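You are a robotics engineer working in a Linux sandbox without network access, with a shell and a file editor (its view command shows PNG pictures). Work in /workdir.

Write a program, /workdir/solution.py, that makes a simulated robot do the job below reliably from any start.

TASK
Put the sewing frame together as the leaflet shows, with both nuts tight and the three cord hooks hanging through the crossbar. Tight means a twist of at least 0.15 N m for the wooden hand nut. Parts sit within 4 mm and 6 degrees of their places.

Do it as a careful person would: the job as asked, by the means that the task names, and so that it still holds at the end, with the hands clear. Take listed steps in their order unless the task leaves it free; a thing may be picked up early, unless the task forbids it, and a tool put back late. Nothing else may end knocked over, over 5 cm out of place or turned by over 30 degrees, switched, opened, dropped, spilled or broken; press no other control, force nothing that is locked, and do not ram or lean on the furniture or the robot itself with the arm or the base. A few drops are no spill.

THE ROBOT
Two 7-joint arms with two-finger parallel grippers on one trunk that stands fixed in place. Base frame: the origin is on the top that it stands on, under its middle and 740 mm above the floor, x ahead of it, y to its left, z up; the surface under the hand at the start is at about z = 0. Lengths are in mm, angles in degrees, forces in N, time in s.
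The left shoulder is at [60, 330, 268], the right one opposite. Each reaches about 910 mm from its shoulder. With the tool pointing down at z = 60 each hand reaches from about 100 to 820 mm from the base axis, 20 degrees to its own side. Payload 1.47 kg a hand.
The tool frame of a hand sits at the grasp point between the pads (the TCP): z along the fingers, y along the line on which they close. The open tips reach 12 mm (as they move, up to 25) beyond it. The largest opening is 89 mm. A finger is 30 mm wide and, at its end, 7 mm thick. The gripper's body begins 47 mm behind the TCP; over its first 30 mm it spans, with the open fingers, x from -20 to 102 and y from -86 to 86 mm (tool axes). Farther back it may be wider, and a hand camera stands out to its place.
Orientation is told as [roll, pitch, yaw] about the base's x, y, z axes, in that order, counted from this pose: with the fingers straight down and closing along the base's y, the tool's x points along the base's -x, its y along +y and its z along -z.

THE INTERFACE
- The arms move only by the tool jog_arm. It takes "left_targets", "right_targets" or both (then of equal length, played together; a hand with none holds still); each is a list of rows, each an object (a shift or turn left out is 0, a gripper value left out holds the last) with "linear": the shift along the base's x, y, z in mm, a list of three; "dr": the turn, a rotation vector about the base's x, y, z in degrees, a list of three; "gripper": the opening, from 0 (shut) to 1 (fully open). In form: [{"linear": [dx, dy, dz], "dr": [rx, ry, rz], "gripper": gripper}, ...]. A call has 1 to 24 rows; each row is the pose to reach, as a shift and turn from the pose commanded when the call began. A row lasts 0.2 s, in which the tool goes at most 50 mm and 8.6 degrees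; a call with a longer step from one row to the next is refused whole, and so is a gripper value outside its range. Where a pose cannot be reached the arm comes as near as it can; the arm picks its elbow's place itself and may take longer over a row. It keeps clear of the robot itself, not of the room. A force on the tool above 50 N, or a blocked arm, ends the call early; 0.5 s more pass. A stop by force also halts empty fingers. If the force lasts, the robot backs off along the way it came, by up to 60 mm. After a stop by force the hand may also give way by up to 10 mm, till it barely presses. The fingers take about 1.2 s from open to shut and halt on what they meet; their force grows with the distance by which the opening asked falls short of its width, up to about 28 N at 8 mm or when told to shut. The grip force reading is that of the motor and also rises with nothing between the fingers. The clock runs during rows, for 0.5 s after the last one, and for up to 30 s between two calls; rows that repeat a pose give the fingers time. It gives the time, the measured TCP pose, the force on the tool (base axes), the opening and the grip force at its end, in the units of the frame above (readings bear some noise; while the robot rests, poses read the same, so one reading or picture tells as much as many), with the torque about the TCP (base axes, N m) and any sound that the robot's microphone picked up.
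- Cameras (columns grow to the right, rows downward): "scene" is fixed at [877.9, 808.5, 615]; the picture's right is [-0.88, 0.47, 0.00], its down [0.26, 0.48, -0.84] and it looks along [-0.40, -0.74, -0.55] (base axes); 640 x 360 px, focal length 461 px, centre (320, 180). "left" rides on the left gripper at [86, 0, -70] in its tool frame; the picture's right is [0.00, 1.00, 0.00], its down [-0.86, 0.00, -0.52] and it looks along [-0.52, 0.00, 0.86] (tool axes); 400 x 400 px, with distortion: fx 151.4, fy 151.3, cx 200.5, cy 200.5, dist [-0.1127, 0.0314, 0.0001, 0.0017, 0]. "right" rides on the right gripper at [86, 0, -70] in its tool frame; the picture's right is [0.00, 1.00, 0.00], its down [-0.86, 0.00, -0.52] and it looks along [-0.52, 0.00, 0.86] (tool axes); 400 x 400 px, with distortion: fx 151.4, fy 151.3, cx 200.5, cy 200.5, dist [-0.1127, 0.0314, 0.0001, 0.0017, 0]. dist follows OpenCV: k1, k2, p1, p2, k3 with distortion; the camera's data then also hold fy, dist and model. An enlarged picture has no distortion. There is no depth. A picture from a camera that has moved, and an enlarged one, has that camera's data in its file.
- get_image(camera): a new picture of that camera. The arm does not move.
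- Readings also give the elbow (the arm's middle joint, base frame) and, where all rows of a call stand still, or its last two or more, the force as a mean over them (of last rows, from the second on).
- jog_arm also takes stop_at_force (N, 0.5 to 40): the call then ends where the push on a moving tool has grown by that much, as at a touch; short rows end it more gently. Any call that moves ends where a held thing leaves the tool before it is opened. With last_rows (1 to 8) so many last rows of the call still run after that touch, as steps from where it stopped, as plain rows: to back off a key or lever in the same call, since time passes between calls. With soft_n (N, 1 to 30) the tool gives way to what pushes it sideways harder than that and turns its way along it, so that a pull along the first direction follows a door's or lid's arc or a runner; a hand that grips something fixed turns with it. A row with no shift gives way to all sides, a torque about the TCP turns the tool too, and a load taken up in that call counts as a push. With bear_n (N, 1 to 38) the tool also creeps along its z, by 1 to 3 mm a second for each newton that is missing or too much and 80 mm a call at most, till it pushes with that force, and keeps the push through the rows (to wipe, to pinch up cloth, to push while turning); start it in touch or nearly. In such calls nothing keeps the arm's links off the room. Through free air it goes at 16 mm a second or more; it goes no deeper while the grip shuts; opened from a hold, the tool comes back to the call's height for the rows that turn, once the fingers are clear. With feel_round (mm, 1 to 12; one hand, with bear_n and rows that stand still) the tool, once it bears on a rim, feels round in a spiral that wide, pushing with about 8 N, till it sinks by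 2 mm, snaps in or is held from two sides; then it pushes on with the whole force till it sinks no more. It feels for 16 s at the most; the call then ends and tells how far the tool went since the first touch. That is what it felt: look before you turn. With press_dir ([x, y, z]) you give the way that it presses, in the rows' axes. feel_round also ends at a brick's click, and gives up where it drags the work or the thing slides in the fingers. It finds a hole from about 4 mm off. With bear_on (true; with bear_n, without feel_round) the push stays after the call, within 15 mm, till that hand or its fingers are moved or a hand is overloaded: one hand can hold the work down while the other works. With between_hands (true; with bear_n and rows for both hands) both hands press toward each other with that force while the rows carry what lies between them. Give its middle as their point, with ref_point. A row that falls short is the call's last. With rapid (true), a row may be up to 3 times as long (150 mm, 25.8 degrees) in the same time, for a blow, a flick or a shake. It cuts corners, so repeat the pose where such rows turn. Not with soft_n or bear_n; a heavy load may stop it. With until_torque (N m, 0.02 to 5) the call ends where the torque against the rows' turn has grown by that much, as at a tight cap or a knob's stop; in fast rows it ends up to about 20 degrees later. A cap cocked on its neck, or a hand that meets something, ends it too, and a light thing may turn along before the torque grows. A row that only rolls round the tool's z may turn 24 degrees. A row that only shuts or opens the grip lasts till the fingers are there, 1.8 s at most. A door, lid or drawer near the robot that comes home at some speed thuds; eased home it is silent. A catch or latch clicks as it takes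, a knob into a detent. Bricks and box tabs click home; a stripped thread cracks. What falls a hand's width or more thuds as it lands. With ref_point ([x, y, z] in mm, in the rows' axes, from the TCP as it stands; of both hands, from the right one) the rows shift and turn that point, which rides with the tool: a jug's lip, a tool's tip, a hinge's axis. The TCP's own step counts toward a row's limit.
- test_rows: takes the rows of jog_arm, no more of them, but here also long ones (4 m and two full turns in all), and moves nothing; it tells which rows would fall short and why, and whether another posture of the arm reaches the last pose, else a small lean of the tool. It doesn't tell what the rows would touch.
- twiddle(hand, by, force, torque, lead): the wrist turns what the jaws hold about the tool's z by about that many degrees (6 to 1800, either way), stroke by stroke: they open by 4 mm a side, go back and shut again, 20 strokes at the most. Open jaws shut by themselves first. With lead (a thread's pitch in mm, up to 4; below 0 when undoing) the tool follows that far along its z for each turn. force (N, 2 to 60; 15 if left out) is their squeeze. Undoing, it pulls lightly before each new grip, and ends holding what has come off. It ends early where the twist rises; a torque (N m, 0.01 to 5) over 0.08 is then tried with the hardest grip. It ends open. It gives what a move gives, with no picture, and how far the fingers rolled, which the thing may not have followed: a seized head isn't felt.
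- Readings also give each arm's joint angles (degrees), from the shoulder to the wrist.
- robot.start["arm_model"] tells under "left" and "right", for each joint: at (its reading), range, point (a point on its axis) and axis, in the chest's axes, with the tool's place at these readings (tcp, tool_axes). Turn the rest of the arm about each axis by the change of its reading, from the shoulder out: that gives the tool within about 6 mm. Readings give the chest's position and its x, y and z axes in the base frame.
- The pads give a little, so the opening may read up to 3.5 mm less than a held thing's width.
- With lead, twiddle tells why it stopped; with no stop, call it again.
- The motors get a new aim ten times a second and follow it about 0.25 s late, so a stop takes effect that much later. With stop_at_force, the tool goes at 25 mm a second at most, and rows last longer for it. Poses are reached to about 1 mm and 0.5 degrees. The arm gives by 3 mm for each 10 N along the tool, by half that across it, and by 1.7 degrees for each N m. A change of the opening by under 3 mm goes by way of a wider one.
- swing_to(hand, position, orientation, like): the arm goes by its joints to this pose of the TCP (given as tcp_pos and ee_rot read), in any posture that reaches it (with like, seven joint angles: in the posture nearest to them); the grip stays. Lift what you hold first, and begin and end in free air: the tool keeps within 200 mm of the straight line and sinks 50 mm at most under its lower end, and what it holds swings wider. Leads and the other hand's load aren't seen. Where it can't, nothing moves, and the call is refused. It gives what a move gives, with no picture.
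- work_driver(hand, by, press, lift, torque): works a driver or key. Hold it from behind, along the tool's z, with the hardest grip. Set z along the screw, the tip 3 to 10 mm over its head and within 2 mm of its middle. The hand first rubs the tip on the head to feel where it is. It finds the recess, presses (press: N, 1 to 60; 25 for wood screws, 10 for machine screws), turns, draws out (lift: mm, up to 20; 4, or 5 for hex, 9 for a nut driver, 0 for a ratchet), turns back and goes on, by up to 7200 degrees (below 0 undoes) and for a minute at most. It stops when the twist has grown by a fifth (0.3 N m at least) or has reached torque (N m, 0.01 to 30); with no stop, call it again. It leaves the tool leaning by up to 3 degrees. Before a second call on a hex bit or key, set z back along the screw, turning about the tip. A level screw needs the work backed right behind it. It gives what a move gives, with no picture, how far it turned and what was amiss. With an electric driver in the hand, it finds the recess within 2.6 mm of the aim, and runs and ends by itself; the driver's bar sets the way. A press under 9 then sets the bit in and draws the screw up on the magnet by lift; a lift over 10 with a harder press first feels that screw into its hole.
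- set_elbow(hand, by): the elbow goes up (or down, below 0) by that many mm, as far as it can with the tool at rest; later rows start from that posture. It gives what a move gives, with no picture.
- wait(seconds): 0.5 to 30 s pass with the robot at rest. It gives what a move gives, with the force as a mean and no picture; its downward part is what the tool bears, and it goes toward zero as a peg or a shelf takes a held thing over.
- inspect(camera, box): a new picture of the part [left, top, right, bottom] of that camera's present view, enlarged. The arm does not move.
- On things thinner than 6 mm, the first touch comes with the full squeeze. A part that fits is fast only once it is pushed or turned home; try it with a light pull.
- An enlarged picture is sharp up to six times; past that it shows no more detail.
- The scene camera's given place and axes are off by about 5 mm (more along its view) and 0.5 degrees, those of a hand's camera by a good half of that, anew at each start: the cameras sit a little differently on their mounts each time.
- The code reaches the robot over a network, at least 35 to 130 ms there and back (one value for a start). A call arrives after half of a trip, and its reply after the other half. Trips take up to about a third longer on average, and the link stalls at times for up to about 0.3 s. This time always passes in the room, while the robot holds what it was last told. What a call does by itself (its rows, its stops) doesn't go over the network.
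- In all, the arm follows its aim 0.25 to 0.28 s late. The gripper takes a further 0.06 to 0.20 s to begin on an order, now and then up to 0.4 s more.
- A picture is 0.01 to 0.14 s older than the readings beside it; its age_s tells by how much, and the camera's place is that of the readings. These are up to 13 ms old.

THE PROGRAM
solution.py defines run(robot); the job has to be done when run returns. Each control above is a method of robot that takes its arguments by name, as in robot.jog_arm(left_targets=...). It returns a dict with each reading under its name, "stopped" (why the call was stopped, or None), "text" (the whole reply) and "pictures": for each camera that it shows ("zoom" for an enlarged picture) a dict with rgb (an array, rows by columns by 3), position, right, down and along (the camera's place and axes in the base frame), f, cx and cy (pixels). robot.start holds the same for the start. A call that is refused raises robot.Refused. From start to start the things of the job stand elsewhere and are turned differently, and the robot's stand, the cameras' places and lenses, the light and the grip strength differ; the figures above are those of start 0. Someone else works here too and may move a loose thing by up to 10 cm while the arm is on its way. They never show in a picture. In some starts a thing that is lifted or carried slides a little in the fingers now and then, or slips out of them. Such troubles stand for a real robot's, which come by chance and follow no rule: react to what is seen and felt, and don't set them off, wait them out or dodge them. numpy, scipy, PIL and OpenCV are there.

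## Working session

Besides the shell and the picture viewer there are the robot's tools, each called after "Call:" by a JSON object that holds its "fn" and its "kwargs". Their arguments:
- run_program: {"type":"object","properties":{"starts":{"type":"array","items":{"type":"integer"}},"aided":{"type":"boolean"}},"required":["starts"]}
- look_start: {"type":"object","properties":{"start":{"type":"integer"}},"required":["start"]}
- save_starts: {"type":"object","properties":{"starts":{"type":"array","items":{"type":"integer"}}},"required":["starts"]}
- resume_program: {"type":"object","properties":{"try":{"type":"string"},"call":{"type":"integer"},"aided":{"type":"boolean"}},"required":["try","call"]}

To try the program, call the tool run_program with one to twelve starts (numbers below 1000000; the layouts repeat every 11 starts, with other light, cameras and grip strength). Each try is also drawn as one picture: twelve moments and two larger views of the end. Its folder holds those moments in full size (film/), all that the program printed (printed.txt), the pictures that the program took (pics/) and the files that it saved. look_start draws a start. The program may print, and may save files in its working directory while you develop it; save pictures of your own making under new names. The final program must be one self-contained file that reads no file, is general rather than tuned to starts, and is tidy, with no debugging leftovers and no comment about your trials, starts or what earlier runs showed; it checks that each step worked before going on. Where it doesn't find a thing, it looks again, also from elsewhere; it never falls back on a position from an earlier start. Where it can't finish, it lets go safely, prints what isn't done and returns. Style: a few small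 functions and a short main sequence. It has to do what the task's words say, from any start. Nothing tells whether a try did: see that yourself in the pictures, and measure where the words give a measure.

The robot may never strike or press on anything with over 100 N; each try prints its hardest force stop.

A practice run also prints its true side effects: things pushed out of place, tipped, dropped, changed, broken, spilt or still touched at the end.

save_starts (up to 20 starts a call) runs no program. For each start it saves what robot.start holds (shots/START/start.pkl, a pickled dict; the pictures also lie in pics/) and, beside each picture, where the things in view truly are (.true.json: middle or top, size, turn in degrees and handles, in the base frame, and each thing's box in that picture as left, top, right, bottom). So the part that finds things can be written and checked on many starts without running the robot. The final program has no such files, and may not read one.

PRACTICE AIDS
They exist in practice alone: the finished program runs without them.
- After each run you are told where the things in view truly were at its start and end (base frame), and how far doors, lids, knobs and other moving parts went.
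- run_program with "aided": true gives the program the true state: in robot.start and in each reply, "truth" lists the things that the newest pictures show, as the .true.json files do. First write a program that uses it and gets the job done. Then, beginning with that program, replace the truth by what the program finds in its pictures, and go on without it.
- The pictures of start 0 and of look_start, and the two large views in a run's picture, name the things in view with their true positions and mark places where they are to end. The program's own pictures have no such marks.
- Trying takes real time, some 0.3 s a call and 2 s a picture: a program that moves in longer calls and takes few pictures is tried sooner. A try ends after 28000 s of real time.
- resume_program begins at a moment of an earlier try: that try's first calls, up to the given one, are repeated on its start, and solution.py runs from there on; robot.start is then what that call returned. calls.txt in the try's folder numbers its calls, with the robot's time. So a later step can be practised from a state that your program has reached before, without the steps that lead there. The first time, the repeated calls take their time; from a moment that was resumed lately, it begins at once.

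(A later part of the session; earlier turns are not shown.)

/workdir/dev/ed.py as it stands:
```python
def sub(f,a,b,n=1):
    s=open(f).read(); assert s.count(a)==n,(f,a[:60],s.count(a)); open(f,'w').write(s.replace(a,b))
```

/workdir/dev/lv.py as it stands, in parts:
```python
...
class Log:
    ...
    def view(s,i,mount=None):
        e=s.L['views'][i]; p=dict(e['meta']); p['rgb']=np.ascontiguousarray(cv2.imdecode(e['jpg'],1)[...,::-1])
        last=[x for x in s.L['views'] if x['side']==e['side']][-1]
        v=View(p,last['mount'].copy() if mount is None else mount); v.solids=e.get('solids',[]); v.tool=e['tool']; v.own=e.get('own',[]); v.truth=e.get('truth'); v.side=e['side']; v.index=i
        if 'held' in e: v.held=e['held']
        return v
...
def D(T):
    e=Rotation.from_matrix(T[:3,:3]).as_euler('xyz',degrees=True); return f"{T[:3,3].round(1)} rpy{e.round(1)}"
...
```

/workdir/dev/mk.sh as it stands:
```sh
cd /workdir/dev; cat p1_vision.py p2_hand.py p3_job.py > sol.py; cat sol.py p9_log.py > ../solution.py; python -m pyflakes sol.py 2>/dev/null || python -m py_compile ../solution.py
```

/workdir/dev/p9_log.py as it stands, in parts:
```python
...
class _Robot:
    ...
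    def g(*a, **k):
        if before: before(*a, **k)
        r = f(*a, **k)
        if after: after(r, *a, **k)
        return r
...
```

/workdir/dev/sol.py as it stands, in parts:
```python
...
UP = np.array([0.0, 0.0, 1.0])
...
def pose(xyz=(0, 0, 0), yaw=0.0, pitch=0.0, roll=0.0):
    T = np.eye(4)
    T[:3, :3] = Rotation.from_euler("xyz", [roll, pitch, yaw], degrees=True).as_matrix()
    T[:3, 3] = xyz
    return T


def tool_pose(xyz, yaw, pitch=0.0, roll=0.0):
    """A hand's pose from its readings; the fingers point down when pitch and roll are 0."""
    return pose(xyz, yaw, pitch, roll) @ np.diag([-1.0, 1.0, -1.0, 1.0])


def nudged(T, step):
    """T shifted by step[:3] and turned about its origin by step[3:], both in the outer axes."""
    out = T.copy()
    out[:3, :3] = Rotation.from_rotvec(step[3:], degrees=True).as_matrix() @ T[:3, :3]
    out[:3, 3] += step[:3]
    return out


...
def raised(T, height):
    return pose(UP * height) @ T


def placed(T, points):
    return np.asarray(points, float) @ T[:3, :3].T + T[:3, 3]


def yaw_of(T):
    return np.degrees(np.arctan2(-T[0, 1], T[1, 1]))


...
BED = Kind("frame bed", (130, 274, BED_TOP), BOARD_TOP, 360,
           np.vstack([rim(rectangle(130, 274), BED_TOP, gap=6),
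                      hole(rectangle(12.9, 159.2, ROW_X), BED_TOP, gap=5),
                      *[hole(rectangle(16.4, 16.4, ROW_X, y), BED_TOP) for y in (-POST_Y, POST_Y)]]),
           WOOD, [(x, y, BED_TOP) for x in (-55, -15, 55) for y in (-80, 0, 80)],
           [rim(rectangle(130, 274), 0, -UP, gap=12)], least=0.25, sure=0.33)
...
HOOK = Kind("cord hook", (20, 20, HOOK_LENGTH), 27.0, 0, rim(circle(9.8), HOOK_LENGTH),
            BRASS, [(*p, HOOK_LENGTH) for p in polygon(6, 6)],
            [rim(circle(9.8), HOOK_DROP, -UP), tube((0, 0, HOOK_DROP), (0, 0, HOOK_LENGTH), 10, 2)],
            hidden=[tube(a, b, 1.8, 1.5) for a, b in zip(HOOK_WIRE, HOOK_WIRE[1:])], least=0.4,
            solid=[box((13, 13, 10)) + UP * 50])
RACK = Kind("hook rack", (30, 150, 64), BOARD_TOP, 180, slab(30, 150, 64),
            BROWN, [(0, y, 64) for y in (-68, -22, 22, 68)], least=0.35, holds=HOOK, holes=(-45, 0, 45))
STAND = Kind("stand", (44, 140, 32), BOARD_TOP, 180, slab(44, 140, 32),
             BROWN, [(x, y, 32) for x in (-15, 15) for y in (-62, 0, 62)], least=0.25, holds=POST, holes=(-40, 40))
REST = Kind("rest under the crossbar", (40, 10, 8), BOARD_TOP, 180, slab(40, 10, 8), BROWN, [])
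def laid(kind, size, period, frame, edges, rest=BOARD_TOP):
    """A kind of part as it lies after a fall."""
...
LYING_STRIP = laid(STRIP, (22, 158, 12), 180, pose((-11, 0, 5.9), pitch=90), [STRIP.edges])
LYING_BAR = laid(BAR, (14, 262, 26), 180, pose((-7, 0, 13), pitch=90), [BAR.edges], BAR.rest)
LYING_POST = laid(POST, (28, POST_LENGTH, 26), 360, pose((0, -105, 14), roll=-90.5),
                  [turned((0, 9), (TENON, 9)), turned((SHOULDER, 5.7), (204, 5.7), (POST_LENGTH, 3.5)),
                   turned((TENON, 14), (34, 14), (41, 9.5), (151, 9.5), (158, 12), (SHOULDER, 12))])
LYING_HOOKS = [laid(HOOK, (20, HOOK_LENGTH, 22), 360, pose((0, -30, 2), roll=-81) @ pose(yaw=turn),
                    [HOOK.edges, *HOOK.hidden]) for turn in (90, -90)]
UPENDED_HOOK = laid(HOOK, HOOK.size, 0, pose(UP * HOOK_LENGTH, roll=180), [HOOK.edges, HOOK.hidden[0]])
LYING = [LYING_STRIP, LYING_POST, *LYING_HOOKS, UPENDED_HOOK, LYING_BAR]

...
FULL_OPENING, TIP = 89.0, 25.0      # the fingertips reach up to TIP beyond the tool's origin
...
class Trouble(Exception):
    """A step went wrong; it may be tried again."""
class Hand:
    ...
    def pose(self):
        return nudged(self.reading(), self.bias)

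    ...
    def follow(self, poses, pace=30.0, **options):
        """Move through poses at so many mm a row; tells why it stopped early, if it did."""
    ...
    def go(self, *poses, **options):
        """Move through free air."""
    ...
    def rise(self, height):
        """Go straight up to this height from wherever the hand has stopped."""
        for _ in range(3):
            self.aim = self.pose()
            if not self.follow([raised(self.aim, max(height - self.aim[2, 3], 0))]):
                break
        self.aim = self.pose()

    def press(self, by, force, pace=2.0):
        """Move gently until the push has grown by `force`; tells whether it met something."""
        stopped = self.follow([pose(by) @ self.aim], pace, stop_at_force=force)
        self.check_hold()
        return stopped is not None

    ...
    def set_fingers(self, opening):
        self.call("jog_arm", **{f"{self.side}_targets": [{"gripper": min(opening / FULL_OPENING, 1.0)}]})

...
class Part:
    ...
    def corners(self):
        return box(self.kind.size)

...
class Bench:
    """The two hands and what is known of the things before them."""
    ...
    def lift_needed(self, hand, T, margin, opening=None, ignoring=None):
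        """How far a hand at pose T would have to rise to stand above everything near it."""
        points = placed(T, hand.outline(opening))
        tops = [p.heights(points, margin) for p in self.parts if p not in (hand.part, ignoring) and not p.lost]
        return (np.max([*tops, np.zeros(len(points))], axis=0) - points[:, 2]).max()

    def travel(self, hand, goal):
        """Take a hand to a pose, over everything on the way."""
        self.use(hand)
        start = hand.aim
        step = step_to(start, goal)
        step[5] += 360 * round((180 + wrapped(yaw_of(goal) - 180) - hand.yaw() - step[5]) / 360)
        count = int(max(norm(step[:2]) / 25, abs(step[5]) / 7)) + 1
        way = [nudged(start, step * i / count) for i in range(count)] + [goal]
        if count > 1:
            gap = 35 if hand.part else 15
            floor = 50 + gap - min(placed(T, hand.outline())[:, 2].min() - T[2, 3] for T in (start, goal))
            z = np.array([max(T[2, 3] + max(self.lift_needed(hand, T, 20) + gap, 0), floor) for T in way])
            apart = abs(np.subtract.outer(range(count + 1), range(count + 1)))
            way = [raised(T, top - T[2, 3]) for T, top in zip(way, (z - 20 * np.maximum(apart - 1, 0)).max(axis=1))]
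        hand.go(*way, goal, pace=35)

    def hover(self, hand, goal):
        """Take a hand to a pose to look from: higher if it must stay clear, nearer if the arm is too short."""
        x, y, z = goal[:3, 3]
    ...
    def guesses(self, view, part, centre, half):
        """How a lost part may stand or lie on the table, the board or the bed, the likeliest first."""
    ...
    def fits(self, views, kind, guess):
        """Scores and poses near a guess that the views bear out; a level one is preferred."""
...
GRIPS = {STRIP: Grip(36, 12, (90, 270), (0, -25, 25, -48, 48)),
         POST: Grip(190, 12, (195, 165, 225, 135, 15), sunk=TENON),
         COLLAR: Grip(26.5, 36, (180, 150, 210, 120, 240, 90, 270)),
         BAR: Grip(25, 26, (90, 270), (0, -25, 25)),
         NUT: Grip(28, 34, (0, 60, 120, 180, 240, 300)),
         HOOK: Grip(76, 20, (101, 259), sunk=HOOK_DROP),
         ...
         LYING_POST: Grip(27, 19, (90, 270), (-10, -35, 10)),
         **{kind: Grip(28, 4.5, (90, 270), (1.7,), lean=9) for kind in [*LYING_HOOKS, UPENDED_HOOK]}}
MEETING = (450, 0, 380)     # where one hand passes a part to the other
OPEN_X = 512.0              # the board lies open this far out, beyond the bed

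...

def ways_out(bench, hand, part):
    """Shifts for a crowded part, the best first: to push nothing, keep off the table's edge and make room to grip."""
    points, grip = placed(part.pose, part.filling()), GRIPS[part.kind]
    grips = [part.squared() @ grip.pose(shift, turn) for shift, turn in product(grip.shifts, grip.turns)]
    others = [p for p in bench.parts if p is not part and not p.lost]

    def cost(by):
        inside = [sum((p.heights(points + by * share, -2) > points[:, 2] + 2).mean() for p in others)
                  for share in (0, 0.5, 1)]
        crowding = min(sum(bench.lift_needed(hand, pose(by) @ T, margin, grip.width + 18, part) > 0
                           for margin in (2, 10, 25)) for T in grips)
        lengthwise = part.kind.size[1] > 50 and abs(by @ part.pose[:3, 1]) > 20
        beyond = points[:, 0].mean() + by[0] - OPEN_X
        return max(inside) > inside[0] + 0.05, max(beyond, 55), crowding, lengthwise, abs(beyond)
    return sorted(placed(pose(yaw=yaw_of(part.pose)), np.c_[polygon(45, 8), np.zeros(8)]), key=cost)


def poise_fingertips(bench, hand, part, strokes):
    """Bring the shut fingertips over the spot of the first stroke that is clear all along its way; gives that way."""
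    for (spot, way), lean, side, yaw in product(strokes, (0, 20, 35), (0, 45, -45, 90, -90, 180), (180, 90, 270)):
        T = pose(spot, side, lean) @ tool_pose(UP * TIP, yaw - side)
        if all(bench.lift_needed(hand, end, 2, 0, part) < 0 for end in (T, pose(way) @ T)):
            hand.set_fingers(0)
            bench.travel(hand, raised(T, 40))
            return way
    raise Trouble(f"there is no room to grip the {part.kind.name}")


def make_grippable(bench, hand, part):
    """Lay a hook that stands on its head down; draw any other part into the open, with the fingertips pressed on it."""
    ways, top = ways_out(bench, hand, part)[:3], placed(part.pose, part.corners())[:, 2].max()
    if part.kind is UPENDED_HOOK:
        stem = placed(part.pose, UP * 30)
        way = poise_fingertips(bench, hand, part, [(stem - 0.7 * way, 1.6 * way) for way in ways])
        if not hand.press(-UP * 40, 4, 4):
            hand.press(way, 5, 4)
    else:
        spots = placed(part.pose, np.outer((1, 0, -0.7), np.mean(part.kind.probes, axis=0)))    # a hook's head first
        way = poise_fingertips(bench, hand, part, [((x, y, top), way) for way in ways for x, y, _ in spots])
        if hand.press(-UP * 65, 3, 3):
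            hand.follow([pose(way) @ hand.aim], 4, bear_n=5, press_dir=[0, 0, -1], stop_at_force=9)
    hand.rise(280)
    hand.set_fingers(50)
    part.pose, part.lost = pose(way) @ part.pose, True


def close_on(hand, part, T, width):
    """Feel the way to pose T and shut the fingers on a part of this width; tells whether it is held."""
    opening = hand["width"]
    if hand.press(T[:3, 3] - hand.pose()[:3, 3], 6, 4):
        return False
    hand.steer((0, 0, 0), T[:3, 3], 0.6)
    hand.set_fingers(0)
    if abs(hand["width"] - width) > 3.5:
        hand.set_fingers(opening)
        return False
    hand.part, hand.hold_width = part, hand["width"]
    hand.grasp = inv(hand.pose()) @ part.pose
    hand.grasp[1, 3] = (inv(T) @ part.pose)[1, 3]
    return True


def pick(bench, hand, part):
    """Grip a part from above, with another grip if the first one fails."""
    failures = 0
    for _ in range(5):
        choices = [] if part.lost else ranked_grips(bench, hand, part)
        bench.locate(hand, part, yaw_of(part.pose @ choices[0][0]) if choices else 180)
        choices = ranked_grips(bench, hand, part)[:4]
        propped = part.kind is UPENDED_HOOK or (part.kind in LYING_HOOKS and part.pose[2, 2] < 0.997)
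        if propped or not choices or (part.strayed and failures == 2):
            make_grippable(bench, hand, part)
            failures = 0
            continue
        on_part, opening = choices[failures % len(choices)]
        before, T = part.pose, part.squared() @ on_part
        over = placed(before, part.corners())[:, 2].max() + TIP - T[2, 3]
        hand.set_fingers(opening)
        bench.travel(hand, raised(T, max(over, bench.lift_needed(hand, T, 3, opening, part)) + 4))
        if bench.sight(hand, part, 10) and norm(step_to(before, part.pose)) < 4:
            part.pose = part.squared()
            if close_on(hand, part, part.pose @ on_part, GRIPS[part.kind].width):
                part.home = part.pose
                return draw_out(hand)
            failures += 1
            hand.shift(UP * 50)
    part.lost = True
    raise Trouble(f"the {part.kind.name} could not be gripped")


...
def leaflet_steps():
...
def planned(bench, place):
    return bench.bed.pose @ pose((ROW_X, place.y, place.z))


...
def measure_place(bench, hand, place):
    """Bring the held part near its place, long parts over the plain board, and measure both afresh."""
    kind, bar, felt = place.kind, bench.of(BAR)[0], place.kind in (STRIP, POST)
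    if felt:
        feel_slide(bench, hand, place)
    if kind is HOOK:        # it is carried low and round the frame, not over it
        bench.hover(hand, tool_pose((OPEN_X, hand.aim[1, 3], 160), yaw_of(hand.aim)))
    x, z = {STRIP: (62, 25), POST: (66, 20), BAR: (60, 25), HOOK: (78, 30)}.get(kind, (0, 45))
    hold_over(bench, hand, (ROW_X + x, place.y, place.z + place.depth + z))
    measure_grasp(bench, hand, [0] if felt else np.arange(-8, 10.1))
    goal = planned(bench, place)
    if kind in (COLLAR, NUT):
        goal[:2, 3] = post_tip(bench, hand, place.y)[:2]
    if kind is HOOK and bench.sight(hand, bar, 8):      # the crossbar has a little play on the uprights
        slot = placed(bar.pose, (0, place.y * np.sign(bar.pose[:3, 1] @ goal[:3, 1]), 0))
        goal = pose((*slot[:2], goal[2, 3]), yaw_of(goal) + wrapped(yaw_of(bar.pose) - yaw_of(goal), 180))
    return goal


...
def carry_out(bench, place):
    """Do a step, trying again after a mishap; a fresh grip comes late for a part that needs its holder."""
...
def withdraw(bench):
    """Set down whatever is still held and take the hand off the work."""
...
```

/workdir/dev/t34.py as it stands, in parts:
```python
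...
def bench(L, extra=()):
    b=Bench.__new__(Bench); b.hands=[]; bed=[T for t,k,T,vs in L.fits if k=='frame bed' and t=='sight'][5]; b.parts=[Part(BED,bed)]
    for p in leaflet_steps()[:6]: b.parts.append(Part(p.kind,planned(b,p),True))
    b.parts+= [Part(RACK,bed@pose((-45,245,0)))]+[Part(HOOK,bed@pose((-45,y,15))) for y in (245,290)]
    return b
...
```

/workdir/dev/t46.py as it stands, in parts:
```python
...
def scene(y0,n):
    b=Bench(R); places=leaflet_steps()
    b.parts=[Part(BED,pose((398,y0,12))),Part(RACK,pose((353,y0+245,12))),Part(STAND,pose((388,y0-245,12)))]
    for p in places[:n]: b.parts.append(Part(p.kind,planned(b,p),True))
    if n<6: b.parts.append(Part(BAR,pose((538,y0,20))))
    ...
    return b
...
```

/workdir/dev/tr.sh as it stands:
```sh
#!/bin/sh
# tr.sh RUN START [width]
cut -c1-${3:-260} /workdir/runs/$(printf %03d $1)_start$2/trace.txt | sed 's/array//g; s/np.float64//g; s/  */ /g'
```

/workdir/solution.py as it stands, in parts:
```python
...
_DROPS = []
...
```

View /workdir/v/a.png

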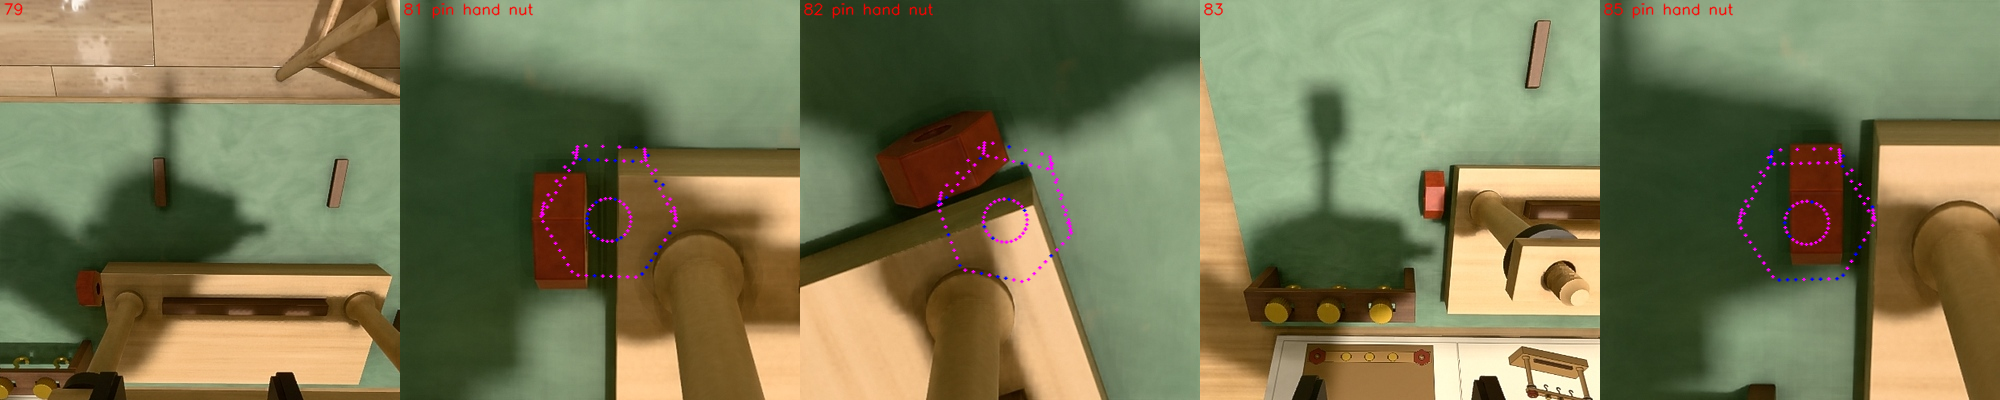

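```bash
cd /workdir/dev; grep -hA14 "tilt 159" ../runs/027_start*/trace.txt | sed 's/  */ /g' | cut -c1-170; mkdir -p old41; cp p1_vision.py p2_hand.py p3_job.py old41/; cat > e41.py <<'EOF'
from ed import sub
sub('p1_vision.py','''LYING = [LYING_STRIP, LYING_POST, *LYING_HOOKS, UPENDED_HOOK, LYING_BAR]''',
'''ON_EDGE = [laid(kind, (x, z, y), 180, pose((0, z / 2, y / 2), roll=90), [kind.edges])
           for kind in (NUT, COLLAR) for x, y, z in [kind.size]]
LYING = [LYING_STRIP, LYING_POST, *LYING_HOOKS, UPENDED_HOOK, LYING_BAR, *ON_EDGE]''')
sub('p3_job.py','''for kind in [*LYING_HOOKS, UPENDED_HOOK]}}
''','''for kind in [*LYING_HOOKS, UPENDED_HOOK]}}
GRIPS.update({kind: GRIPS[kind.stands] for kind in ON_EDGE})
''')
sub('p3_job.py','''        """Take a hand to a pose, over everything on the way."""''','''        """Take a hand to a pose, over everything on the way; it feels its way down between things."""''')
sub('p3_job.py','''        count = int(max(norm(step[:2]) / 25, abs(step[5]) / 7)) + 1
        way = [nudged(start, step * i / count) for i in range(count)] + [goal]
        if count > 1:
''','''        count = int(max(norm(step[:2]) / 25, norm(step[3:]) / 7)) + 1
        way = [nudged(start, step * i / count) for i in range(count)] + [goal]
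        z, cramped = np.array([T[2, 3] for T in way]), max(self.lift_needed(hand, goal, 15), 0)
        if count > 1:
''')
sub('p3_job.py','''            apart = abs(np.subtract.outer(range(count + 1), range(count + 1)))
            way = [raised(T, top - T[2, 3]) for T, top in zip(way, (z - 20 * np.maximum(apart - 1, 0)).max(axis=1))]
        hand.go(*way, goal, pace=35)
''','''        apart = abs(np.subtract.outer(range(count + 1), range(count + 1)))
        way = [raised(T, top - T[2, 3]) for T, top in zip(way, (z - 20 * np.maximum(apart - 1, 0)).max(axis=1))]
        hand.go(*way, raised(goal, cramped), pace=35)
        if cramped and hand.press(-UP * cramped, 6, 5):
            raise Trouble(f"something is in the {hand.side} hand's way")
''')
sub('p3_job.py','''        lengthwise = part.kind.size[1] > 50 and abs(by @ part.pose[:3, 1]) > 20
        beyond = points[:, 0].mean() + by[0] - OPEN_X
        return max(inside) > inside[0] + 0.05, max(beyond, 55), crowding, lengthwise, abs(beyond)
''','''        beyond = points[:, 0].mean() + by[0] - OPEN_X
        return max(inside) > inside[0] + 0.05, max(beyond, 55), crowding, is_lengthwise(part, by), abs(beyond)
''')
sub('p3_job.py','''def ways_out(''','''def is_lengthwise(part, way):
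    """Whether a shift runs along a part that is much longer than wide."""
    outline = part.kind.size[:2]
    return max(outline) > 2 * min(outline) and abs(way @ part.pose[:3, np.argmax(outline)]) > 20


def ways_out(''')
s=open('p3_job.py').read()
a=s.index('def poise_fingertips'); b=s.index('def close_on')
s=s[:a]+'''def poise_fingertips(bench, hand, part, strokes):
    """Bring the shut fingertips over the spot of the first stroke that is clear all along its way; gives that stroke."""
    leans = list(product((0, 20, 35), (0, 45, -45, 90, -90, 180), (180, 90, 270)))
    for (spot, way), margin, (lean, side, yaw) in product(strokes, (10, 2), leans):
        T = pose(spot, side, lean) @ tool_pose(UP * TIP, yaw - side)
        if all(bench.lift_needed(hand, end, margin, 0, part) < 0 for end in (T, pose(way) @ T)):
            hand.set_fingers(0)
            bench.travel(hand, raised(T, 40))
            return spot, way
    raise Trouble(f"there is no room to grip the {part.kind.name}")


def make_grippable(bench, hand, part):
    """Push over a part that stands on its head or edge, or draw it into the open with the fingertips pressed on it."""
    ways, top = ways_out(bench, hand, part), placed(part.pose, part.corners())[:, 2].max()
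    spots = placed(part.pose, np.outer((1, 0, -0.7), np.mean(part.kind.probes, axis=0)))    # a hook's head comes first
    pushes = [(placed(part.pose, UP * 26) - 0.7 * way, 1.6 * way) for way in ways
              if part.kind in (UPENDED_HOOK, *ON_EDGE) and not is_lengthwise(part, way)]
    drags = [((x, y, top), way) for way in ways[:3] for x, y, _ in spots]
    spot, way = poise_fingertips(bench, hand, part, pushes + drags)
    if spot[2] < top:
        if not hand.press(-UP * 40, 4, 4):
            hand.press(way, 5, 4)
    elif hand.press(-UP * 65, 3, 3):
        hand.follow([pose(way) @ hand.aim], 4, bear_n=5, press_dir=[0, 0, -1], stop_at_force=9)
    hand.rise(280)
    hand.set_fingers(50)
    part.pose, part.lost = pose(way) @ part.pose, True


'''+s[b:]
open('p3_job.py','w').write(s)
sub('p3_job.py','''        propped = part.kind is UPENDED_HOOK or (part.kind in LYING_HOOKS and part.pose[2, 2] < 0.997)
''','''        propped = part.kind in (UPENDED_HOOK, *ON_EDGE) or (part.kind in LYING_HOOKS and part.pose[2, 2] < 0.997)
''')
sub('p3_job.py','''    if kind is HOOK:        # it is carried low and round the frame, not over it
        bench.hover(hand, tool_pose((OPEN_X, hand.aim[1, 3], 160), yaw_of(hand.aim)))
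''','''    if kind in (NUT, HOOK):     # these are carried low and round the frame, not over it
        for y in (hand.aim[1, 3], planned(bench, place)[1, 3]):
            bench.hover(hand, tool_pose((OPEN_X, y, 160), yaw_of(hand.aim)))
''')
EOF
python e41.py; sh mk.sh; awk 'length>120' sol.py
cat > t50.py <<'EOF'
from lv import *
import time
from t46 import R,scene
L=Log(41,93); b=scene(-73,7)
part=Part(NUT,pose((434.6,38.4,274)),lost=True); b.parts.append(part)
for vi in (79,83):
    t=time.time(); g=b.guesses(L.view(vi),part,np.r_[434.6,38.4,12],200)
    print([(bool(x.kind.stands),x.pose[:3,3].round(),round(yaw_of(x.pose))) for x in g[:6]],time.time()-t)
for vs in [(80,81,82),(84,85,86)]:
    views=[L.view(i) for i in vs]
    guess=g[0]; middle=placed(guess.pose,UP*guess.kind.size[2])
    others=b.guesses(views[1],part,middle,max(guess.kind.size[:2])/2+30)
    for each in [guess,*others[:5]]:
        print(' ',bool(each.kind.stands),[(round(s,2),D(T)) for s,k,T in b.fits(views,each.kind,each.pose)])
EOF
OMP_NUM_THREADS=1 python t50.py
```

```text
 778.6 c345 v107 PIN True hand nut [285.2 300.4 12. ] rpy[ 0. 0. 11.4] -> [283.7 301. 6.2] rpy[ -3.4 -20.1 8.7] TRUE-est [ 0.1 -1. 0.3] yaw -172.0 tilt 159
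 783.0 c346 v107 . jog l [] [262.0, 303.6, 115.9] F [0.5, 0.4, 0.3] stopped in row 11 (left hand): the arm was blocked (upper arm on something outside); the commanded pos
 783.0 c346 v107 TROUBLE the left hand did not get there: stopped in row 11 (left hand): the arm was blocked (upper arm on something outside); the commanded pose is now t
 784.7 c347 v107 . jog l [] [271.8, 304.2, 119.0] F [0.6, 0.6, 0.2] stopped in row 2 (left hand): the arm was blocked (upper arm on something outside); the commanded pose
 785.6 c348 v107 . jog l [] [273.9, 302.7, 146.5] F [-1.4, -0.4, 0.7] None {'hardest press of base, trunk or arm so far': '62 N', 'stops so far': 2}
 785.6 c348 v107 ==== hand nut 112.0
 787.3 c349 v107 . jog l [] [252.8, 301.1, 86.3] F [-0.3, 0.6, -0.5] None {'hardest press of base, trunk or arm so far': '62 N', 'stops so far': 2}
 787.3 c350 v108 sight l hand nut 15 [283.5 300.4 6.3] 7.8
 789.6 c351 v108 . jog l [] [261.8, 299.6, 75.3] F [-0.3, -0.5, 0.9] None {'hardest press of base, trunk or arm so far': '62 N', 'stops so far': 2}
 789.6 c351 v108 TROUBLE the left hand did not get there: None
 789.6 c351 v108 TROUBLE LABFAIL
 793.0 c352 v108 . jog l [] [390.1, 401.6, 341.3] F [0.5, -0.7, 0.4] None {'hardest press of base, trunk or arm so far': '62 N', 'stops so far': 2}
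 795.2 c353 v108 . swi l [[389.6654448373698, 402.0783668325998, 341.1499040022724]] [389.7, 401.9, 341.0] F [0.5, -0.3, -0.3] T [0.0, -0.03, 0.0] w 51.6 None {'hardest p
 795.2 c353 v108 end cpu 140.729310379
    """Bring the shut fingertips over the spot of the first stroke that is clear all along its way; gives that stroke."""
[(True, array([435.,  86.,   0.]), -179), (True, array([440.,  82.,  12.]), 180), (True, array([458.,  67.,  48.]), 178), (False, array([456.,  66.,  48.]), 23)] 2.6053574085235596
[(True, array([438.,  80.,   0.]), 0), (True, array([440.,  81.,  12.]), 0), (True, array([444.,  86.,  48.]), 0), (False, array([445.,  85.,  48.]), 30), (False, array([442.,  82.,   0.]), 32)] 2.7546894550323486
  True [(np.float64(0.48), '[437.8  81.6   0. ] rpy[ 0.   0.  -0.9]'), (np.float64(0.82), '[440.2  81.7  11.2] rpy[ 0.3 -0.1  0.5]')]
  True [(np.float64(0.76), '[440.1  81.5  11.1] rpy[-0.1 -1.   0.2]')]
  True [(np.float64(0.78), '[439.9  81.5  12. ] rpy[0.  0.  0.4]'), (np.float64(0.76), '[440.1  81.5  11.1] rpy[-0.1 -0.9  0.2]')]
  True [(np.float64(0.76), '[440.1  81.5  11.1] rpy[-0.1 -1.   0.2]')]
  True [(np.float64(0.76), '[440.1  81.5  11.1] rpy[-0.1 -0.9  0.2]')]
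```

```bash
cd /workdir/dev; python - <<'EOF'
from ed import sub
sub('p3_job.py','"""Bring the shut fingertips over the spot of the first stroke that is clear all along its way; gives that stroke."""','"""Bring the shut fingertips over the first of some strokes that is clear all along; gives its spot and way."""')
EOF
for s in 93 100; do sh tr.sh 41 $s 200 | grep -E "mount"; done; sed -n '281,283p' ../runs/041_start93/calls.txt; sed -n '238,240p' ../runs/041_start100/calls.txt
```

```text
 82.8 c34 v23 mount right [3.18, 0.96, 0.36, 0.11, -0.33, -0.2] [399. -73.3 12. ] rpy[0. 0. 0.2]
 110.0 c46 v28 mount left [1.26, 1.58, -1.52, 0.16, -0.02, -0.01] [398.7 -73.5 12. ] rpy[ 0. 0. -0.2]
 603.9 c268 v75 . jog l [0.32] [432.5, -185.2, 236.9] F [0.8, -0.2, 1.1] stopped in row 19 (left hand): the torque grew by the amount asked; the commanded pose is now the measured one 
 85.7 c34 v23 mount right [-1.15, 2.17, -5.65, -0.1, -0.0, -0.0] [397.5 -72.4 12. ] rpy[0. 0. 0.2]
 113.3 c46 v28 mount left [-0.35, -1.19, -0.6, -0.38, -0.06, -0.03] [398. -72.2 12. ] rpy[0. 0. 0.1]
 690.8 c313 v85 . jog l [0.05] [432.6, -186.0, 237.9] F [-0.2, -0.9, 2.2] stopped in row 3 (left hand): the torque grew by the amount asked; the commanded pose is now the measured one 
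281 625.4 s jog_arm
282 626.4 s jog_arm
283 627.8 s jog_arm
238 441.4 s jog_arm
239 442.5 s jog_arm
240 446.9 s jog_arm
```

```bash
cd /workdir/dev; cat > p8_f.py <<'EOF'

def _run(robot):
    pics = {}
    for s in ('left', 'right'): pics.update(robot.get_image(camera=s)['pictures'])
    r = robot.wait(seconds=0.5); robot.start = dict(r, pictures=pics)
    bench, places = Bench(robot), leaflet_steps()
    l, rr = bench.hands; late = r['time'] > 550
    l.mount[:] = [1.26, 1.58, -1.52, 0.16, -0.02, -0.01] if late else [-0.35, -1.19, -0.6, -0.38, -0.06, -0.03]
    rr.mount[:] = [3.18, 0.96, 0.36, 0.11, -0.33, -0.2] if late else [-1.15, 2.17, -5.65, -0.1, -0.0, -0.0]
    bench.parts = [Part(BED, pose((398.3, -73, 12))), Part(RACK, pose((353, 172, 12))), Part(STAND, pose((388.6, -318, 12))),
        *[Part(HOOK, pose((353, y, 27))) for y in (127, 172, 217)], *[Part(REST, pose((538, -73 + y, 12))) for y in (-82, 82)]]
    n = 7 if late else 6
    if not late: bench.parts.append(Part(NUT, pose((453, 212, 12))))
    for p in places[:n]: bench.parts.append(Part(p.kind, planned(bench, p), True))
    bench.parts.append(Part(NUT, pose((434.6, 38.4, 274) if late else (441.5, 5.2, 262)), lost=True, home=pose((453, 212 if late else 132, 12))))
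    bench.active = l
    try:
        for place in places[n:9]:
            carry_out(bench, place)
            _DROPS[:] = [['hand nut', 1, 'carry']]
    except Trouble as t: print('giving up', t)
    withdraw(bench)
EOF
sh mk.sh; awk 'length>120' sol.py; cat p8_f.py >> ../solution.py
```

```text
(no output)
```

Call:
{"fn": "resume_program", "kwargs": {"try": "041_start93", "call": 282, "aided": true}}

```text
start 93: the program ran to its end; ended at 1337 s after 267 calls; force stops 1, the hardest at 50 N; side effects: none; picture: runs/042_start93/film.png
truly, at the start (base frame, mm): upright middle [388.0, -358.0, 121.0], turned 90.0 degrees; upright middle [388.0, -278.0, 121.0], turned 90.0 degrees; collar middle [513.0, -358.0, 18.0], turned 90.0 degrees; collar middle [513.0, -278.0, 18.0], turned 90.0 degrees; crossbar middle [538.0, -73.0, 27.0], turned 90.0 degrees; cord hook middle [353.0, 127.0, 57.0], turned 90.0 degrees; cord hook middle [353.0, 172.0, 57.0], turned 90.0 degrees; cord hook middle [353.0, 217.0, 57.0], turned 90.0 degrees; fence strip middle [538.0, 172.0, 23.0], turned 90.0 degrees; wooden hand nut middle [453.0, 132.0, 20.0], turned 90.0 degrees; wooden hand nut middle [453.0, 212.0, 20.0], turned 90.0 degrees; frame bed middle [398.0, -73.0, 30.0], turned 90.0 degrees; green work board middle [448.0, -73.0, 38.0], turned 90.0 degrees; leaflet middle [185.0, 45.0, 133.0], turned 90.0 degrees
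truly, at the end (base frame, mm): upright middle [433.0, -185.0, 125.0], turned 89.0 degrees; upright middle [435.0, 39.0, 125.0], turned 88.0 degrees; collar middle [433.0, -185.0, 188.0], turned 88.0 degrees; collar middle [434.0, 39.0, 188.0], turned 76.0 degrees; crossbar middle [433.0, -74.0, 201.0], turned 90.0 degrees; cord hook middle [433.0, -123.0, 189.0], turned 90.0 degrees; cord hook middle [353.0, 172.0, 57.0], turned 90.0 degrees; cord hook middle [353.0, 217.0, 57.0], turned 90.0 degrees; fence strip middle [433.0, -73.0, 50.0], turned 90.0 degrees; wooden hand nut middle [433.0, -185.0, 216.0], turned 136.0 degrees; wooden hand nut middle [435.0, 38.0, 216.0], turned -45.0 degrees; blue paste cloth middle [267.0, 570.0, 27.0]; rag tray middle [163.0, 582.0, 7.0], turned 90.0 degrees
Trying again: the hand nut could not be gripped.
Trying again: the hand nut could not be gripped.
end 1336.5
```

Call:
{"fn": "resume_program", "kwargs": {"try": "041_start100", "call": 239, "aided": true}}

```text
start 100: the program ran to its end; ended at 1406 s after 387 calls; force stops 0; side effects: none; picture: runs/043_start100/film.png
truly, at the start (base frame, mm): upright middle [388.0, -358.0, 121.0], turned 90.0 degrees; upright middle [388.0, -278.0, 121.0], turned 90.0 degrees; collar middle [513.0, -358.0, 18.0], turned 90.0 degrees; collar middle [513.0, -278.0, 18.0], turned 90.0 degrees; crossbar middle [538.0, -73.0, 27.0], turned 90.0 degrees; cord hook middle [353.0, 127.0, 57.0], turned 90.0 degrees; cord hook middle [353.0, 172.0, 57.0], turned 90.0 degrees; cord hook middle [353.0, 217.0, 57.0], turned 90.0 degrees; fence strip middle [538.0, 172.0, 23.0], turned 90.0 degrees; wooden hand nut middle [453.0, 132.0, 20.0], turned 90.0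 degrees; wooden hand nut middle [453.0, 212.0, 20.0], turned 90.0 degrees; leaflet middle [171.0, 26.0, 133.0], turned 90.0 degrees; frame bed middle [398.0, -73.0, 30.0], turned 90.0 degrees; green work board middle [448.0, -73.0, 38.0], turned 90.0 degrees
truly, at the end (base frame, mm): upright middle [433.0, -185.0, 125.0], turned 90.0 degrees; upright middle [433.0, 39.0, 125.0], turned 90.0 degrees; collar middle [434.0, -185.0, 189.0], turned 77.0 degrees; collar middle [433.0, 40.0, 189.0], turned 90.0 degrees; crossbar middle [432.0, -74.0, 201.0], turned 90.0 degrees; cord hook middle [353.0, 127.0, 57.0], turned 90.0 degrees; cord hook middle [353.0, 172.0, 57.0], turned 90.0 degrees; cord hook middle [353.0, 217.0, 57.0], turned 90.0 degrees; fence strip middle [433.0, -73.0, 50.0], turned 90.0 degrees; wooden hand nut middle [459.0, 84.0, 20.0], turned 105.0 degrees; wooden hand nut middle [450.0, 219.0, 20.0], turned 92.0 degrees; blue paste cloth middle [268.0, 570.0, 27.0]; rag tray middle [163.0, 582.0, 7.0], turned 90.0 degrees; frame bed middle [398.0, -73.0, 30.0], turned 90.0 degrees
Trying again: the hand nut could not be gripped.
Trying again: the hand nut could not be gripped.
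Trying again: the hand nut could not be gripped.
Trying again: the hand nut could not be gripped.
Trying again: the left hand did not get there: None.
Trying again: the left hand did not get there: None.
Trying again: the hand nut slipped out of the fingers.
giving up the hand nut could not be put in its place
end 1406.1
```

```bash
cd /workdir/dev; sh tr.sh 42 93 190 | grep -v SEARCH | sed 's/PIN True hand nut.*->/PIN/; s/TRUE-est/T-e/; s/hand nut/nut/' | cut -c1-150 | head -64
```

```text
 627.7 c3 v0 . wai r [0.5] [391.7, -401.3, 340.7] F [-0.1, -0.2, 0.1] T [-0.03, 0.02, -0.02] w 41.8 None 
 627.7 c3 v0 ==== nut 112.0
 647.4 c13 v5 PIN L [440.5 81.4 11.9] rpy[ 0.4 0.8 -179.8] T-e [-0.2 0.5 0.1] yaw -47.0 tilt 90
 655.8 c15 v6 sight l nut 15 [440.3 81.5 11.9] -179.8
 655.8 c15 v6 DRAG nut L [440.3 81.5 11.9] rpy[ 0.4 0.8 -179.8]
 667.7 c19 v6 . jog l [3] [450.5, 99.1, 69.2] F [-0.6, 0.0, -0.1] 
 670.9 c20 v6 . jog l [5, [0, 0, -1], 9] [450.7, 144.2, 42.6] F [0.5, -0.2, -0.1] None 
 691.7 c30 v10 PIN L [439.5 80.9 11.4] rpy[-0.3 -1.3 0.2] T-e [-0.1 1.1 0.6] yaw -119.0 tilt 90
 701.0 c32 v11 sight l nut 15 [439.2 81.1 11.4] 0.2
 701.0 c32 v11 DRAG nut L [439.2 81.1 11.4] rpy[-0.3 -1.3 0.2]
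 717.9 c37 v11 . jog l [3] [449.3, 84.1, 73.5] F [0.2, 0.5, 0.2] 
 721.1 c38 v11 . jog l [5, [0, 0, -1], 9] [448.9, 129.6, 58.5] F [0.6, -0.3, -0.1] None 
 743.5 c48 v15 PIN [439.2 104.4 12. ] rpy[ 0. 0. -0.3] T-e [-1.2 0.6 0. ] yaw -179.0 tilt 180
 750.6 c50 v16 sight l nut 15 [439. 104.4 12. ] 0.4
 750.6 c50 v16 DRAG nut [439. 104.4 12. ] rpy[0. 0. 0.4]
 758.5 c53 v16 . jog l [3] [444.0, 110.5, 55.6] F [-0.7, -0.3, 0.6] 
 761.7 c54 v16 . jog l [5, [0, 0, -1], 9] [475.6, 142.1, 42.7] F [0.5, 0.0, -0.1] None 
 782.0 c64 v20 PIN [438.3 102.2 12. ] rpy[0. 0. 0.6] T-e [-0.3 0.8 -0. ] yaw -179.0 tilt 180
 790.4 c66 v21 sight l nut 15 [438.6 101.9 12. ] 0.2
 790.4 c66 v21 DRAG nut [438.6 101.9 12. ] rpy[0. 0. 0.2]
 801.4 c70 v21 . jog l [3] [445.1, 106.7, 55.5] F [-0.6, -0.8, 0.5] 
 804.6 c71 v21 . jog l [5, [0, 0, -1], 9] [477.4, 138.9, 39.5] F [-0.6, 0.9, 2.9] None 
 825.3 c81 v25 PIN [439.4 104.4 12. ] rpy[ 0. 0. 55.3] T-e [-0.4 0.6 0. ] yaw -184.0 tilt 180
 834.4 c83 v26 sight l nut 15 [439.6 104.2 12. ] 55.2
 834.4 c83 v26 DRAG nut [439.6 104.2 12. ] rpy[ 0. 0. 55.2]
 842.5 c86 v26 . jog l [3] [446.2, 109.4, 55.4] F [-0.3, 0.4, 0.2] 
 843.7 c87 v26 . jog l [5, [0, 0, -1], 9] [452.0, 110.1, 54.5] F [0.6, 0.2, -1.3] 
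 847.7 c89 v26 TROUBLE the nut could not be gripped
 848.7 c90 v26 ==== nut 112.0
 865.6 c98 v30 PIN [440.4 104.5 12. ] rpy[ 0. 0. 54.8] T-e [-0.4 0.5 0. ] yaw -185.0 tilt 180
 874.6 c100 v31 sight l nut 15 [440.3 104.8 12. ] 54.8
 874.6 c100 v31 DRAG nut [440.3 104.8 12. ] rpy[ 0. 0. 54.8]
 882.5 c103 v31 . jog l [3] [445.9, 112.2, 55.4] F [-0.1, 0.5, 0.7] 
 883.7 c104 v31 . jog l [5, [0, 0, -1], 9] [450.8, 118.4, 54.1] F [-0.2, 0.4, 1.1] stopped in row 4 (left hand): the force on the tool passed its limi
 904.3 c114 v35 PIN [441.1 104.5 12. ] rpy[ 0. 0. 56.7] T-e [-1.1 0.5 0. ] yaw -183.0 tilt 180
 913.3 c116 v36 sight l nut 15 [441.2 104.7 12. ] 56.6
 913.3 c116 v36 DRAG nut [441.2 104.7 12. ] rpy[ 0. 0. 56.6]
 921.3 c119 v36 . jog l [3] [448.2, 110.4, 55.6] F [-0.7, 0.7, 1.9] 
 924.5 c120 v36 . jog l [5, [0, 0, -1], 9] [472.8, 148.0, 39.6] F [0.4, -0.7, 2.1] None 
 945.3 c130 v40 PIN [440.3 104.9 12. ] rpy[ 0. 0. 56.] T-e [-0.3 1.1 0. ] yaw -183.0 tilt 180
 954.0 c132 v41 sight l nut 15 [440.5 105.2 12. ] 55.9
 954.0 c132 v41 DRAG nut [440.5 105.2 12. ] rpy[ 0. 0. 55.9]
 961.9 c135 v41 . jog l [3] [447.9, 109.7, 55.7] F [0.2, -0.2, 0.2] 
 965.1 c136 v41 . jog l [5, [0, 0, -1], 9] [473.5, 147.1, 39.4] F [-2.5, -0.1, 5.6] None 
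 985.5 c146 v45 PIN [442.9 107.3 12. ] rpy[ 0. 0. -0.6] T-e [-0.9 0.7 0. ] yaw -180.0 tilt 180
 994.1 c148 v46 sight l nut 15 [443.1 107.2 12. ] -0.9
 994.1 c148 v46 DRAG nut [443.1 107.2 12. ] rpy[ 0. 0. -0.9]
1002.1 c151 v46 . jog l [3] [450.0, 113.2, 55.4] F [-0.6, 0.0, 0.4] 
1005.3 c152 v46 . jog l [5, [0, 0, -1], 9] [482.7, 144.2, 44.4] F [0.4, -0.9, 0.5] None 
1025.4 c162 v50 PIN L [463.3 121.9 12. ] rpy[ 0. 0. 144.9] T-e [-0.3 1.1 0. ] yaw -125.0 tilt 90
1034.1 c164 v51 sight l nut 15 [463.2 121.7 12. ] 145.0
1034.1 c164 v51 DRAG nut L [463.2 121.7 12. ] rpy[ 0. 0. 145.]
1053.8 c171 v51 TROUBLE the nut could not be gripped
1054.8 c172 v51 ==== nut 112.0
1071.3 c180 v55 PIN [477.9 142.7 12. ] rpy[ 0. 0. 24.9] T-e [-0.9 0.3 0. ] yaw -95.0 tilt 0
1078.0 c182 v56 sight l nut 15 [477.9 142.8 12. ] 24.3
1081.3 c185 v57 sight l nut 10 [477.7 142.8 12. ] 24.8
1093.5 c193 v58 sight l frame bed 8 [398.3 -73.5 12. ] -0.3
1093.5 c194 v59 grasp nut 0.76 moved [-0.7 0.6 1. -0. -0. 0. ] w 33.6 yaw 0.0 T-e [0.4 0.5 1.1] yaw -121.0 tilt 0
1093.5 c195 v60 tip 112.0 lean [-0.2 0.4 -0. ]
1103.0 c199 v60 . jog l [5] [435.3, 38.8, 244.9] F [-0.5, -0.1, 0.3] 
1103.0 c199 v60 lowered True -3.4 [ 0.5 -0.3] from [ 0.1 -0.1]
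1259.9 c224 v60 . twi l [180, 1.75, 0.05] [433.0, 38.7, 236.6] F [0.9, 0.1, -0.5] T [0.0, -0.02, 0.0] w 51.1 the twist at the wrist rose to the torque
1273.7 c228 v60 . jog l [0.23] [434.2, 38.7, 236.6] F [0.6, 0.1, -0.1] stopped in row 19 (left hand): the torque grew by the amount asked; the command
```

```bash
cd /workdir/dev; sh tr.sh 43 100 190 | grep -v SEARCH | sed 's/PIN True hand nut.*->/PIN/; s/TRUE-est/T-e/; s/hand nut/nut/' | cut -c1-130 | awk 'NR<26 || NR>88' | head -70
```

```text
 443.9 c3 v0 . wai r [0.5] [389.3, -399.9, 340.7] F [0.4, -0.4, 0.1] T [0.01, 0.0, 0.04] w 42.4 None 
 443.9 c3 v0 ==== nut -112.0
 474.6 c15 v4 PIN [438.8 89.6 12. ] rpy[0. 0. 8.7] T-e [ 0.2 -0.6 0. ] yaw 8.0 tilt 0
 483.4 c17 v5 sight l nut 15 [439. 89.7 12. ] 8.3
 483.4 c17 v5 DRAG nut [439. 89.7 12. ] rpy[0. 0. 8.3]
 495.8 c21 v5 . jog l [3] [450.3, 100.6, 55.9] F [0.8, 0.2, 0.6] 
 499.0 c22 v5 . jog l [5, [0, 0, -1], 9] [494.2, 105.5, 39.6] F [-2.4, -0.3, 6.1] None 
 520.8 c32 v9 PIN [439.5 89.7 12. ] rpy[0. 0. 9.3] T-e [ 0.5 -0.7 0. ] yaw 9.0 tilt 0
 528.3 c34 v10 sight l nut 15 [439.8 89.4 12. ] 9.2
 528.3 c34 v10 DRAG nut [439.8 89.4 12. ] rpy[0. 0. 9.2]
 540.5 c38 v10 . jog l [3] [450.0, 99.9, 55.7] F [-0.2, 1.0, 0.3] 
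 543.7 c39 v10 . jog l [5, [0, 0, -1], 9] [476.1, 134.2, 39.6] F [-2.0, -2.2, 5.3] None 
 565.0 c49 v14 PIN [438.9 90.2 12. ] rpy[0. 0. 8.8] T-e [ 0.1 -1.2 0. ] yaw 9.0 tilt 0
 572.9 c51 v15 sight l nut 15 [439.1 90.3 12. ] 8.6
 572.9 c51 v15 DRAG nut [439.1 90.3 12. ] rpy[0. 0. 8.6]
 585.2 c55 v15 . jog l [3] [439.8, 98.2, 56.1] F [0.0, 0.4, 0.6] 
 586.5 c56 v15 . jog l [5, [0, 0, -1], 9] [445.4, 99.2, 55.8] F [0.1, 0.1, 0.9] 
 609.8 c66 v19 PIN [443.5 90.2 12. ] rpy[0. 0. 8.7] T-e [ 0.5 -1.2 0. ] yaw 8.0 tilt 0
 618.6 c68 v20 sight l nut 15 [443.8 90. 12. ] 8.8
 618.6 c68 v20 DRAG nut [443.8 90. 12. ] rpy[0. 0. 8.8]
 630.9 c72 v20 . jog l [3] [454.8, 99.9, 55.9] F [0.3, -0.2, 0.0] 
 634.2 c73 v20 . jog l [5, [0, 0, -1], 9] [480.7, 133.3, 39.9] F [-0.6, 0.6, 1.1] 
 655.3 c83 v24 PIN [443.2 90. 12. ] rpy[0. 0. 9.5] T-e [ 0.8 -1. 0. ] yaw 9.0 tilt 0
 662.8 c85 v25 sight l nut 15 [443.4 89.9 12. ] 9.7
 662.8 c85 v25 DRAG nut [443.4 89.9 12. ] rpy[0. 0. 9.7]
1187.9 c290 v84 PIN [457.7 87.4 12. ] rpy[0. 0. 9.] T-e [ 0.3 -0.4 0. ] yaw 9.0 tilt 0
1194.9 c292 v85 sight l nut 15 [457.8 87.3 12. ] 9.2
1194.9 c292 v85 DRAG nut [457.8 87.3 12. ] rpy[0. 0. 9.2]
1209.3 c297 v85 . jog l [3] [472.5, 87.4, 56.4] F [0.3, -0.2, 1.0] 
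1212.8 c298 v85 . jog l [5, [0, 0, -1], 9] [516.6, 92.4, 40.7] F [-1.0, 0.4, 0.3] 
1233.6 c308 v89 PIN [457.2 86.4 12. ] rpy[ 0. 0. 10.8] T-e [ 0.8 -0.4 0. ] yaw 11.0 tilt 0
1241.6 c310 v90 sight l nut 15 [457.5 86.6 12. ] 11.0
1241.6 c310 v90 DRAG nut [457.5 86.6 12. ] rpy[ 0. 0. 11.]
1256.1 c315 v90 . jog l [3] [471.6, 86.4, 56.4] F [0.3, -0.4, 1.7] 
1259.5 c316 v90 . jog l [5, [0, 0, -1], 9] [516.1, 93.6, 40.6] F [-0.5, 0.9, 0.7] 
1280.3 c326 v94 PIN [456.8 84.9 12. ] rpy[ 0. 0. 14.5] T-e [ 0.2 -0.9 0. ] yaw 14.0 tilt 0
1287.1 c328 v95 sight l nut 15 [457.1 85. 12. ] 13.8
1287.1 c328 v95 DRAG nut [457.1 85. 12. ] rpy[ 0. 0. 13.8]
1298.8 c332 v95 . jog l [3] [467.8, 94.8, 55.8] F [0.3, -0.6, 1.2] 
1302.0 c333 v95 . jog l [5, [0, 0, -1], 9] [511.0, 103.9, 39.6] F [-4.2, -0.9, 7.1] None 
1322.9 c343 v99 PIN [458.1 84.9 12. ] rpy[ 0. 0. 14.4] T-e [-0.1 -0.9 0. ] yaw 14.0 tilt 0
1330.7 c345 v100 sight l nut 15 [458.1 84.9 12. ] 14.3
1330.7 c345 v100 DRAG nut [458.1 84.9 12. ] rpy[ 0. 0. 14.3]
1342.8 c349 v100 . jog l [3] [468.4, 94.9, 55.8] F [0.0, -0.5, 0.3] 
1344.1 c350 v100 . jog l [5, [0, 0, -1], 9] [477.3, 97.0, 55.1] F [0.9, -1.1, 1.3] 
1348.2 c352 v100 TROUBLE the nut could not be gripped
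1349.3 c353 v100 ==== nut -112.0
1352.2 c355 v101 sight l nut 15 [453.1 212.8 12. ] 0.1
1355.5 c358 v102 sight l nut 10 [452.9 212.8 12. ] 0.1
1370.7 c366 v102 . jog l [] [510.8, -184.8, 245.3] F [-0.3, 0.6, 0.0] None {'the left upper arm leant on something, up to 7 N': ''
1370.7 c366 v102 TROUBLE the left hand did not get there: None
1371.5 c367 v102 ==== nut -112.0
1376.1 c370 v102 TROUBLE the left hand did not get there: None
1377.0 c371 v102 PUTBACK
1386.0 c373 v102 . jog l [5] [453.1, 212.1, 40.0] F [0.3, -0.2, -0.6] 
1388.6 c375 v102 ==== nut -112.0
1390.1 c377 v103 sight l nut 15 [452.1 212.9 12. ] 0.1
1393.5 c380 v104 sight l nut 10 [452.1 212.9 12. ] 0.1
1400.5 c384 v104 . jog l [] [512.4, 215.4, 159.1] F [-0.4, -0.2, 0.8] stopped in row 8 (left hand): the held thing left the tool; 
1402.2 c385 v104 TROUBLE the nut slipped out of the fingers
1402.2 c385 v104 TROUBLE the nut could not be put in its place
1406.1 c387 v104 end cpu 172.10324877800002
```

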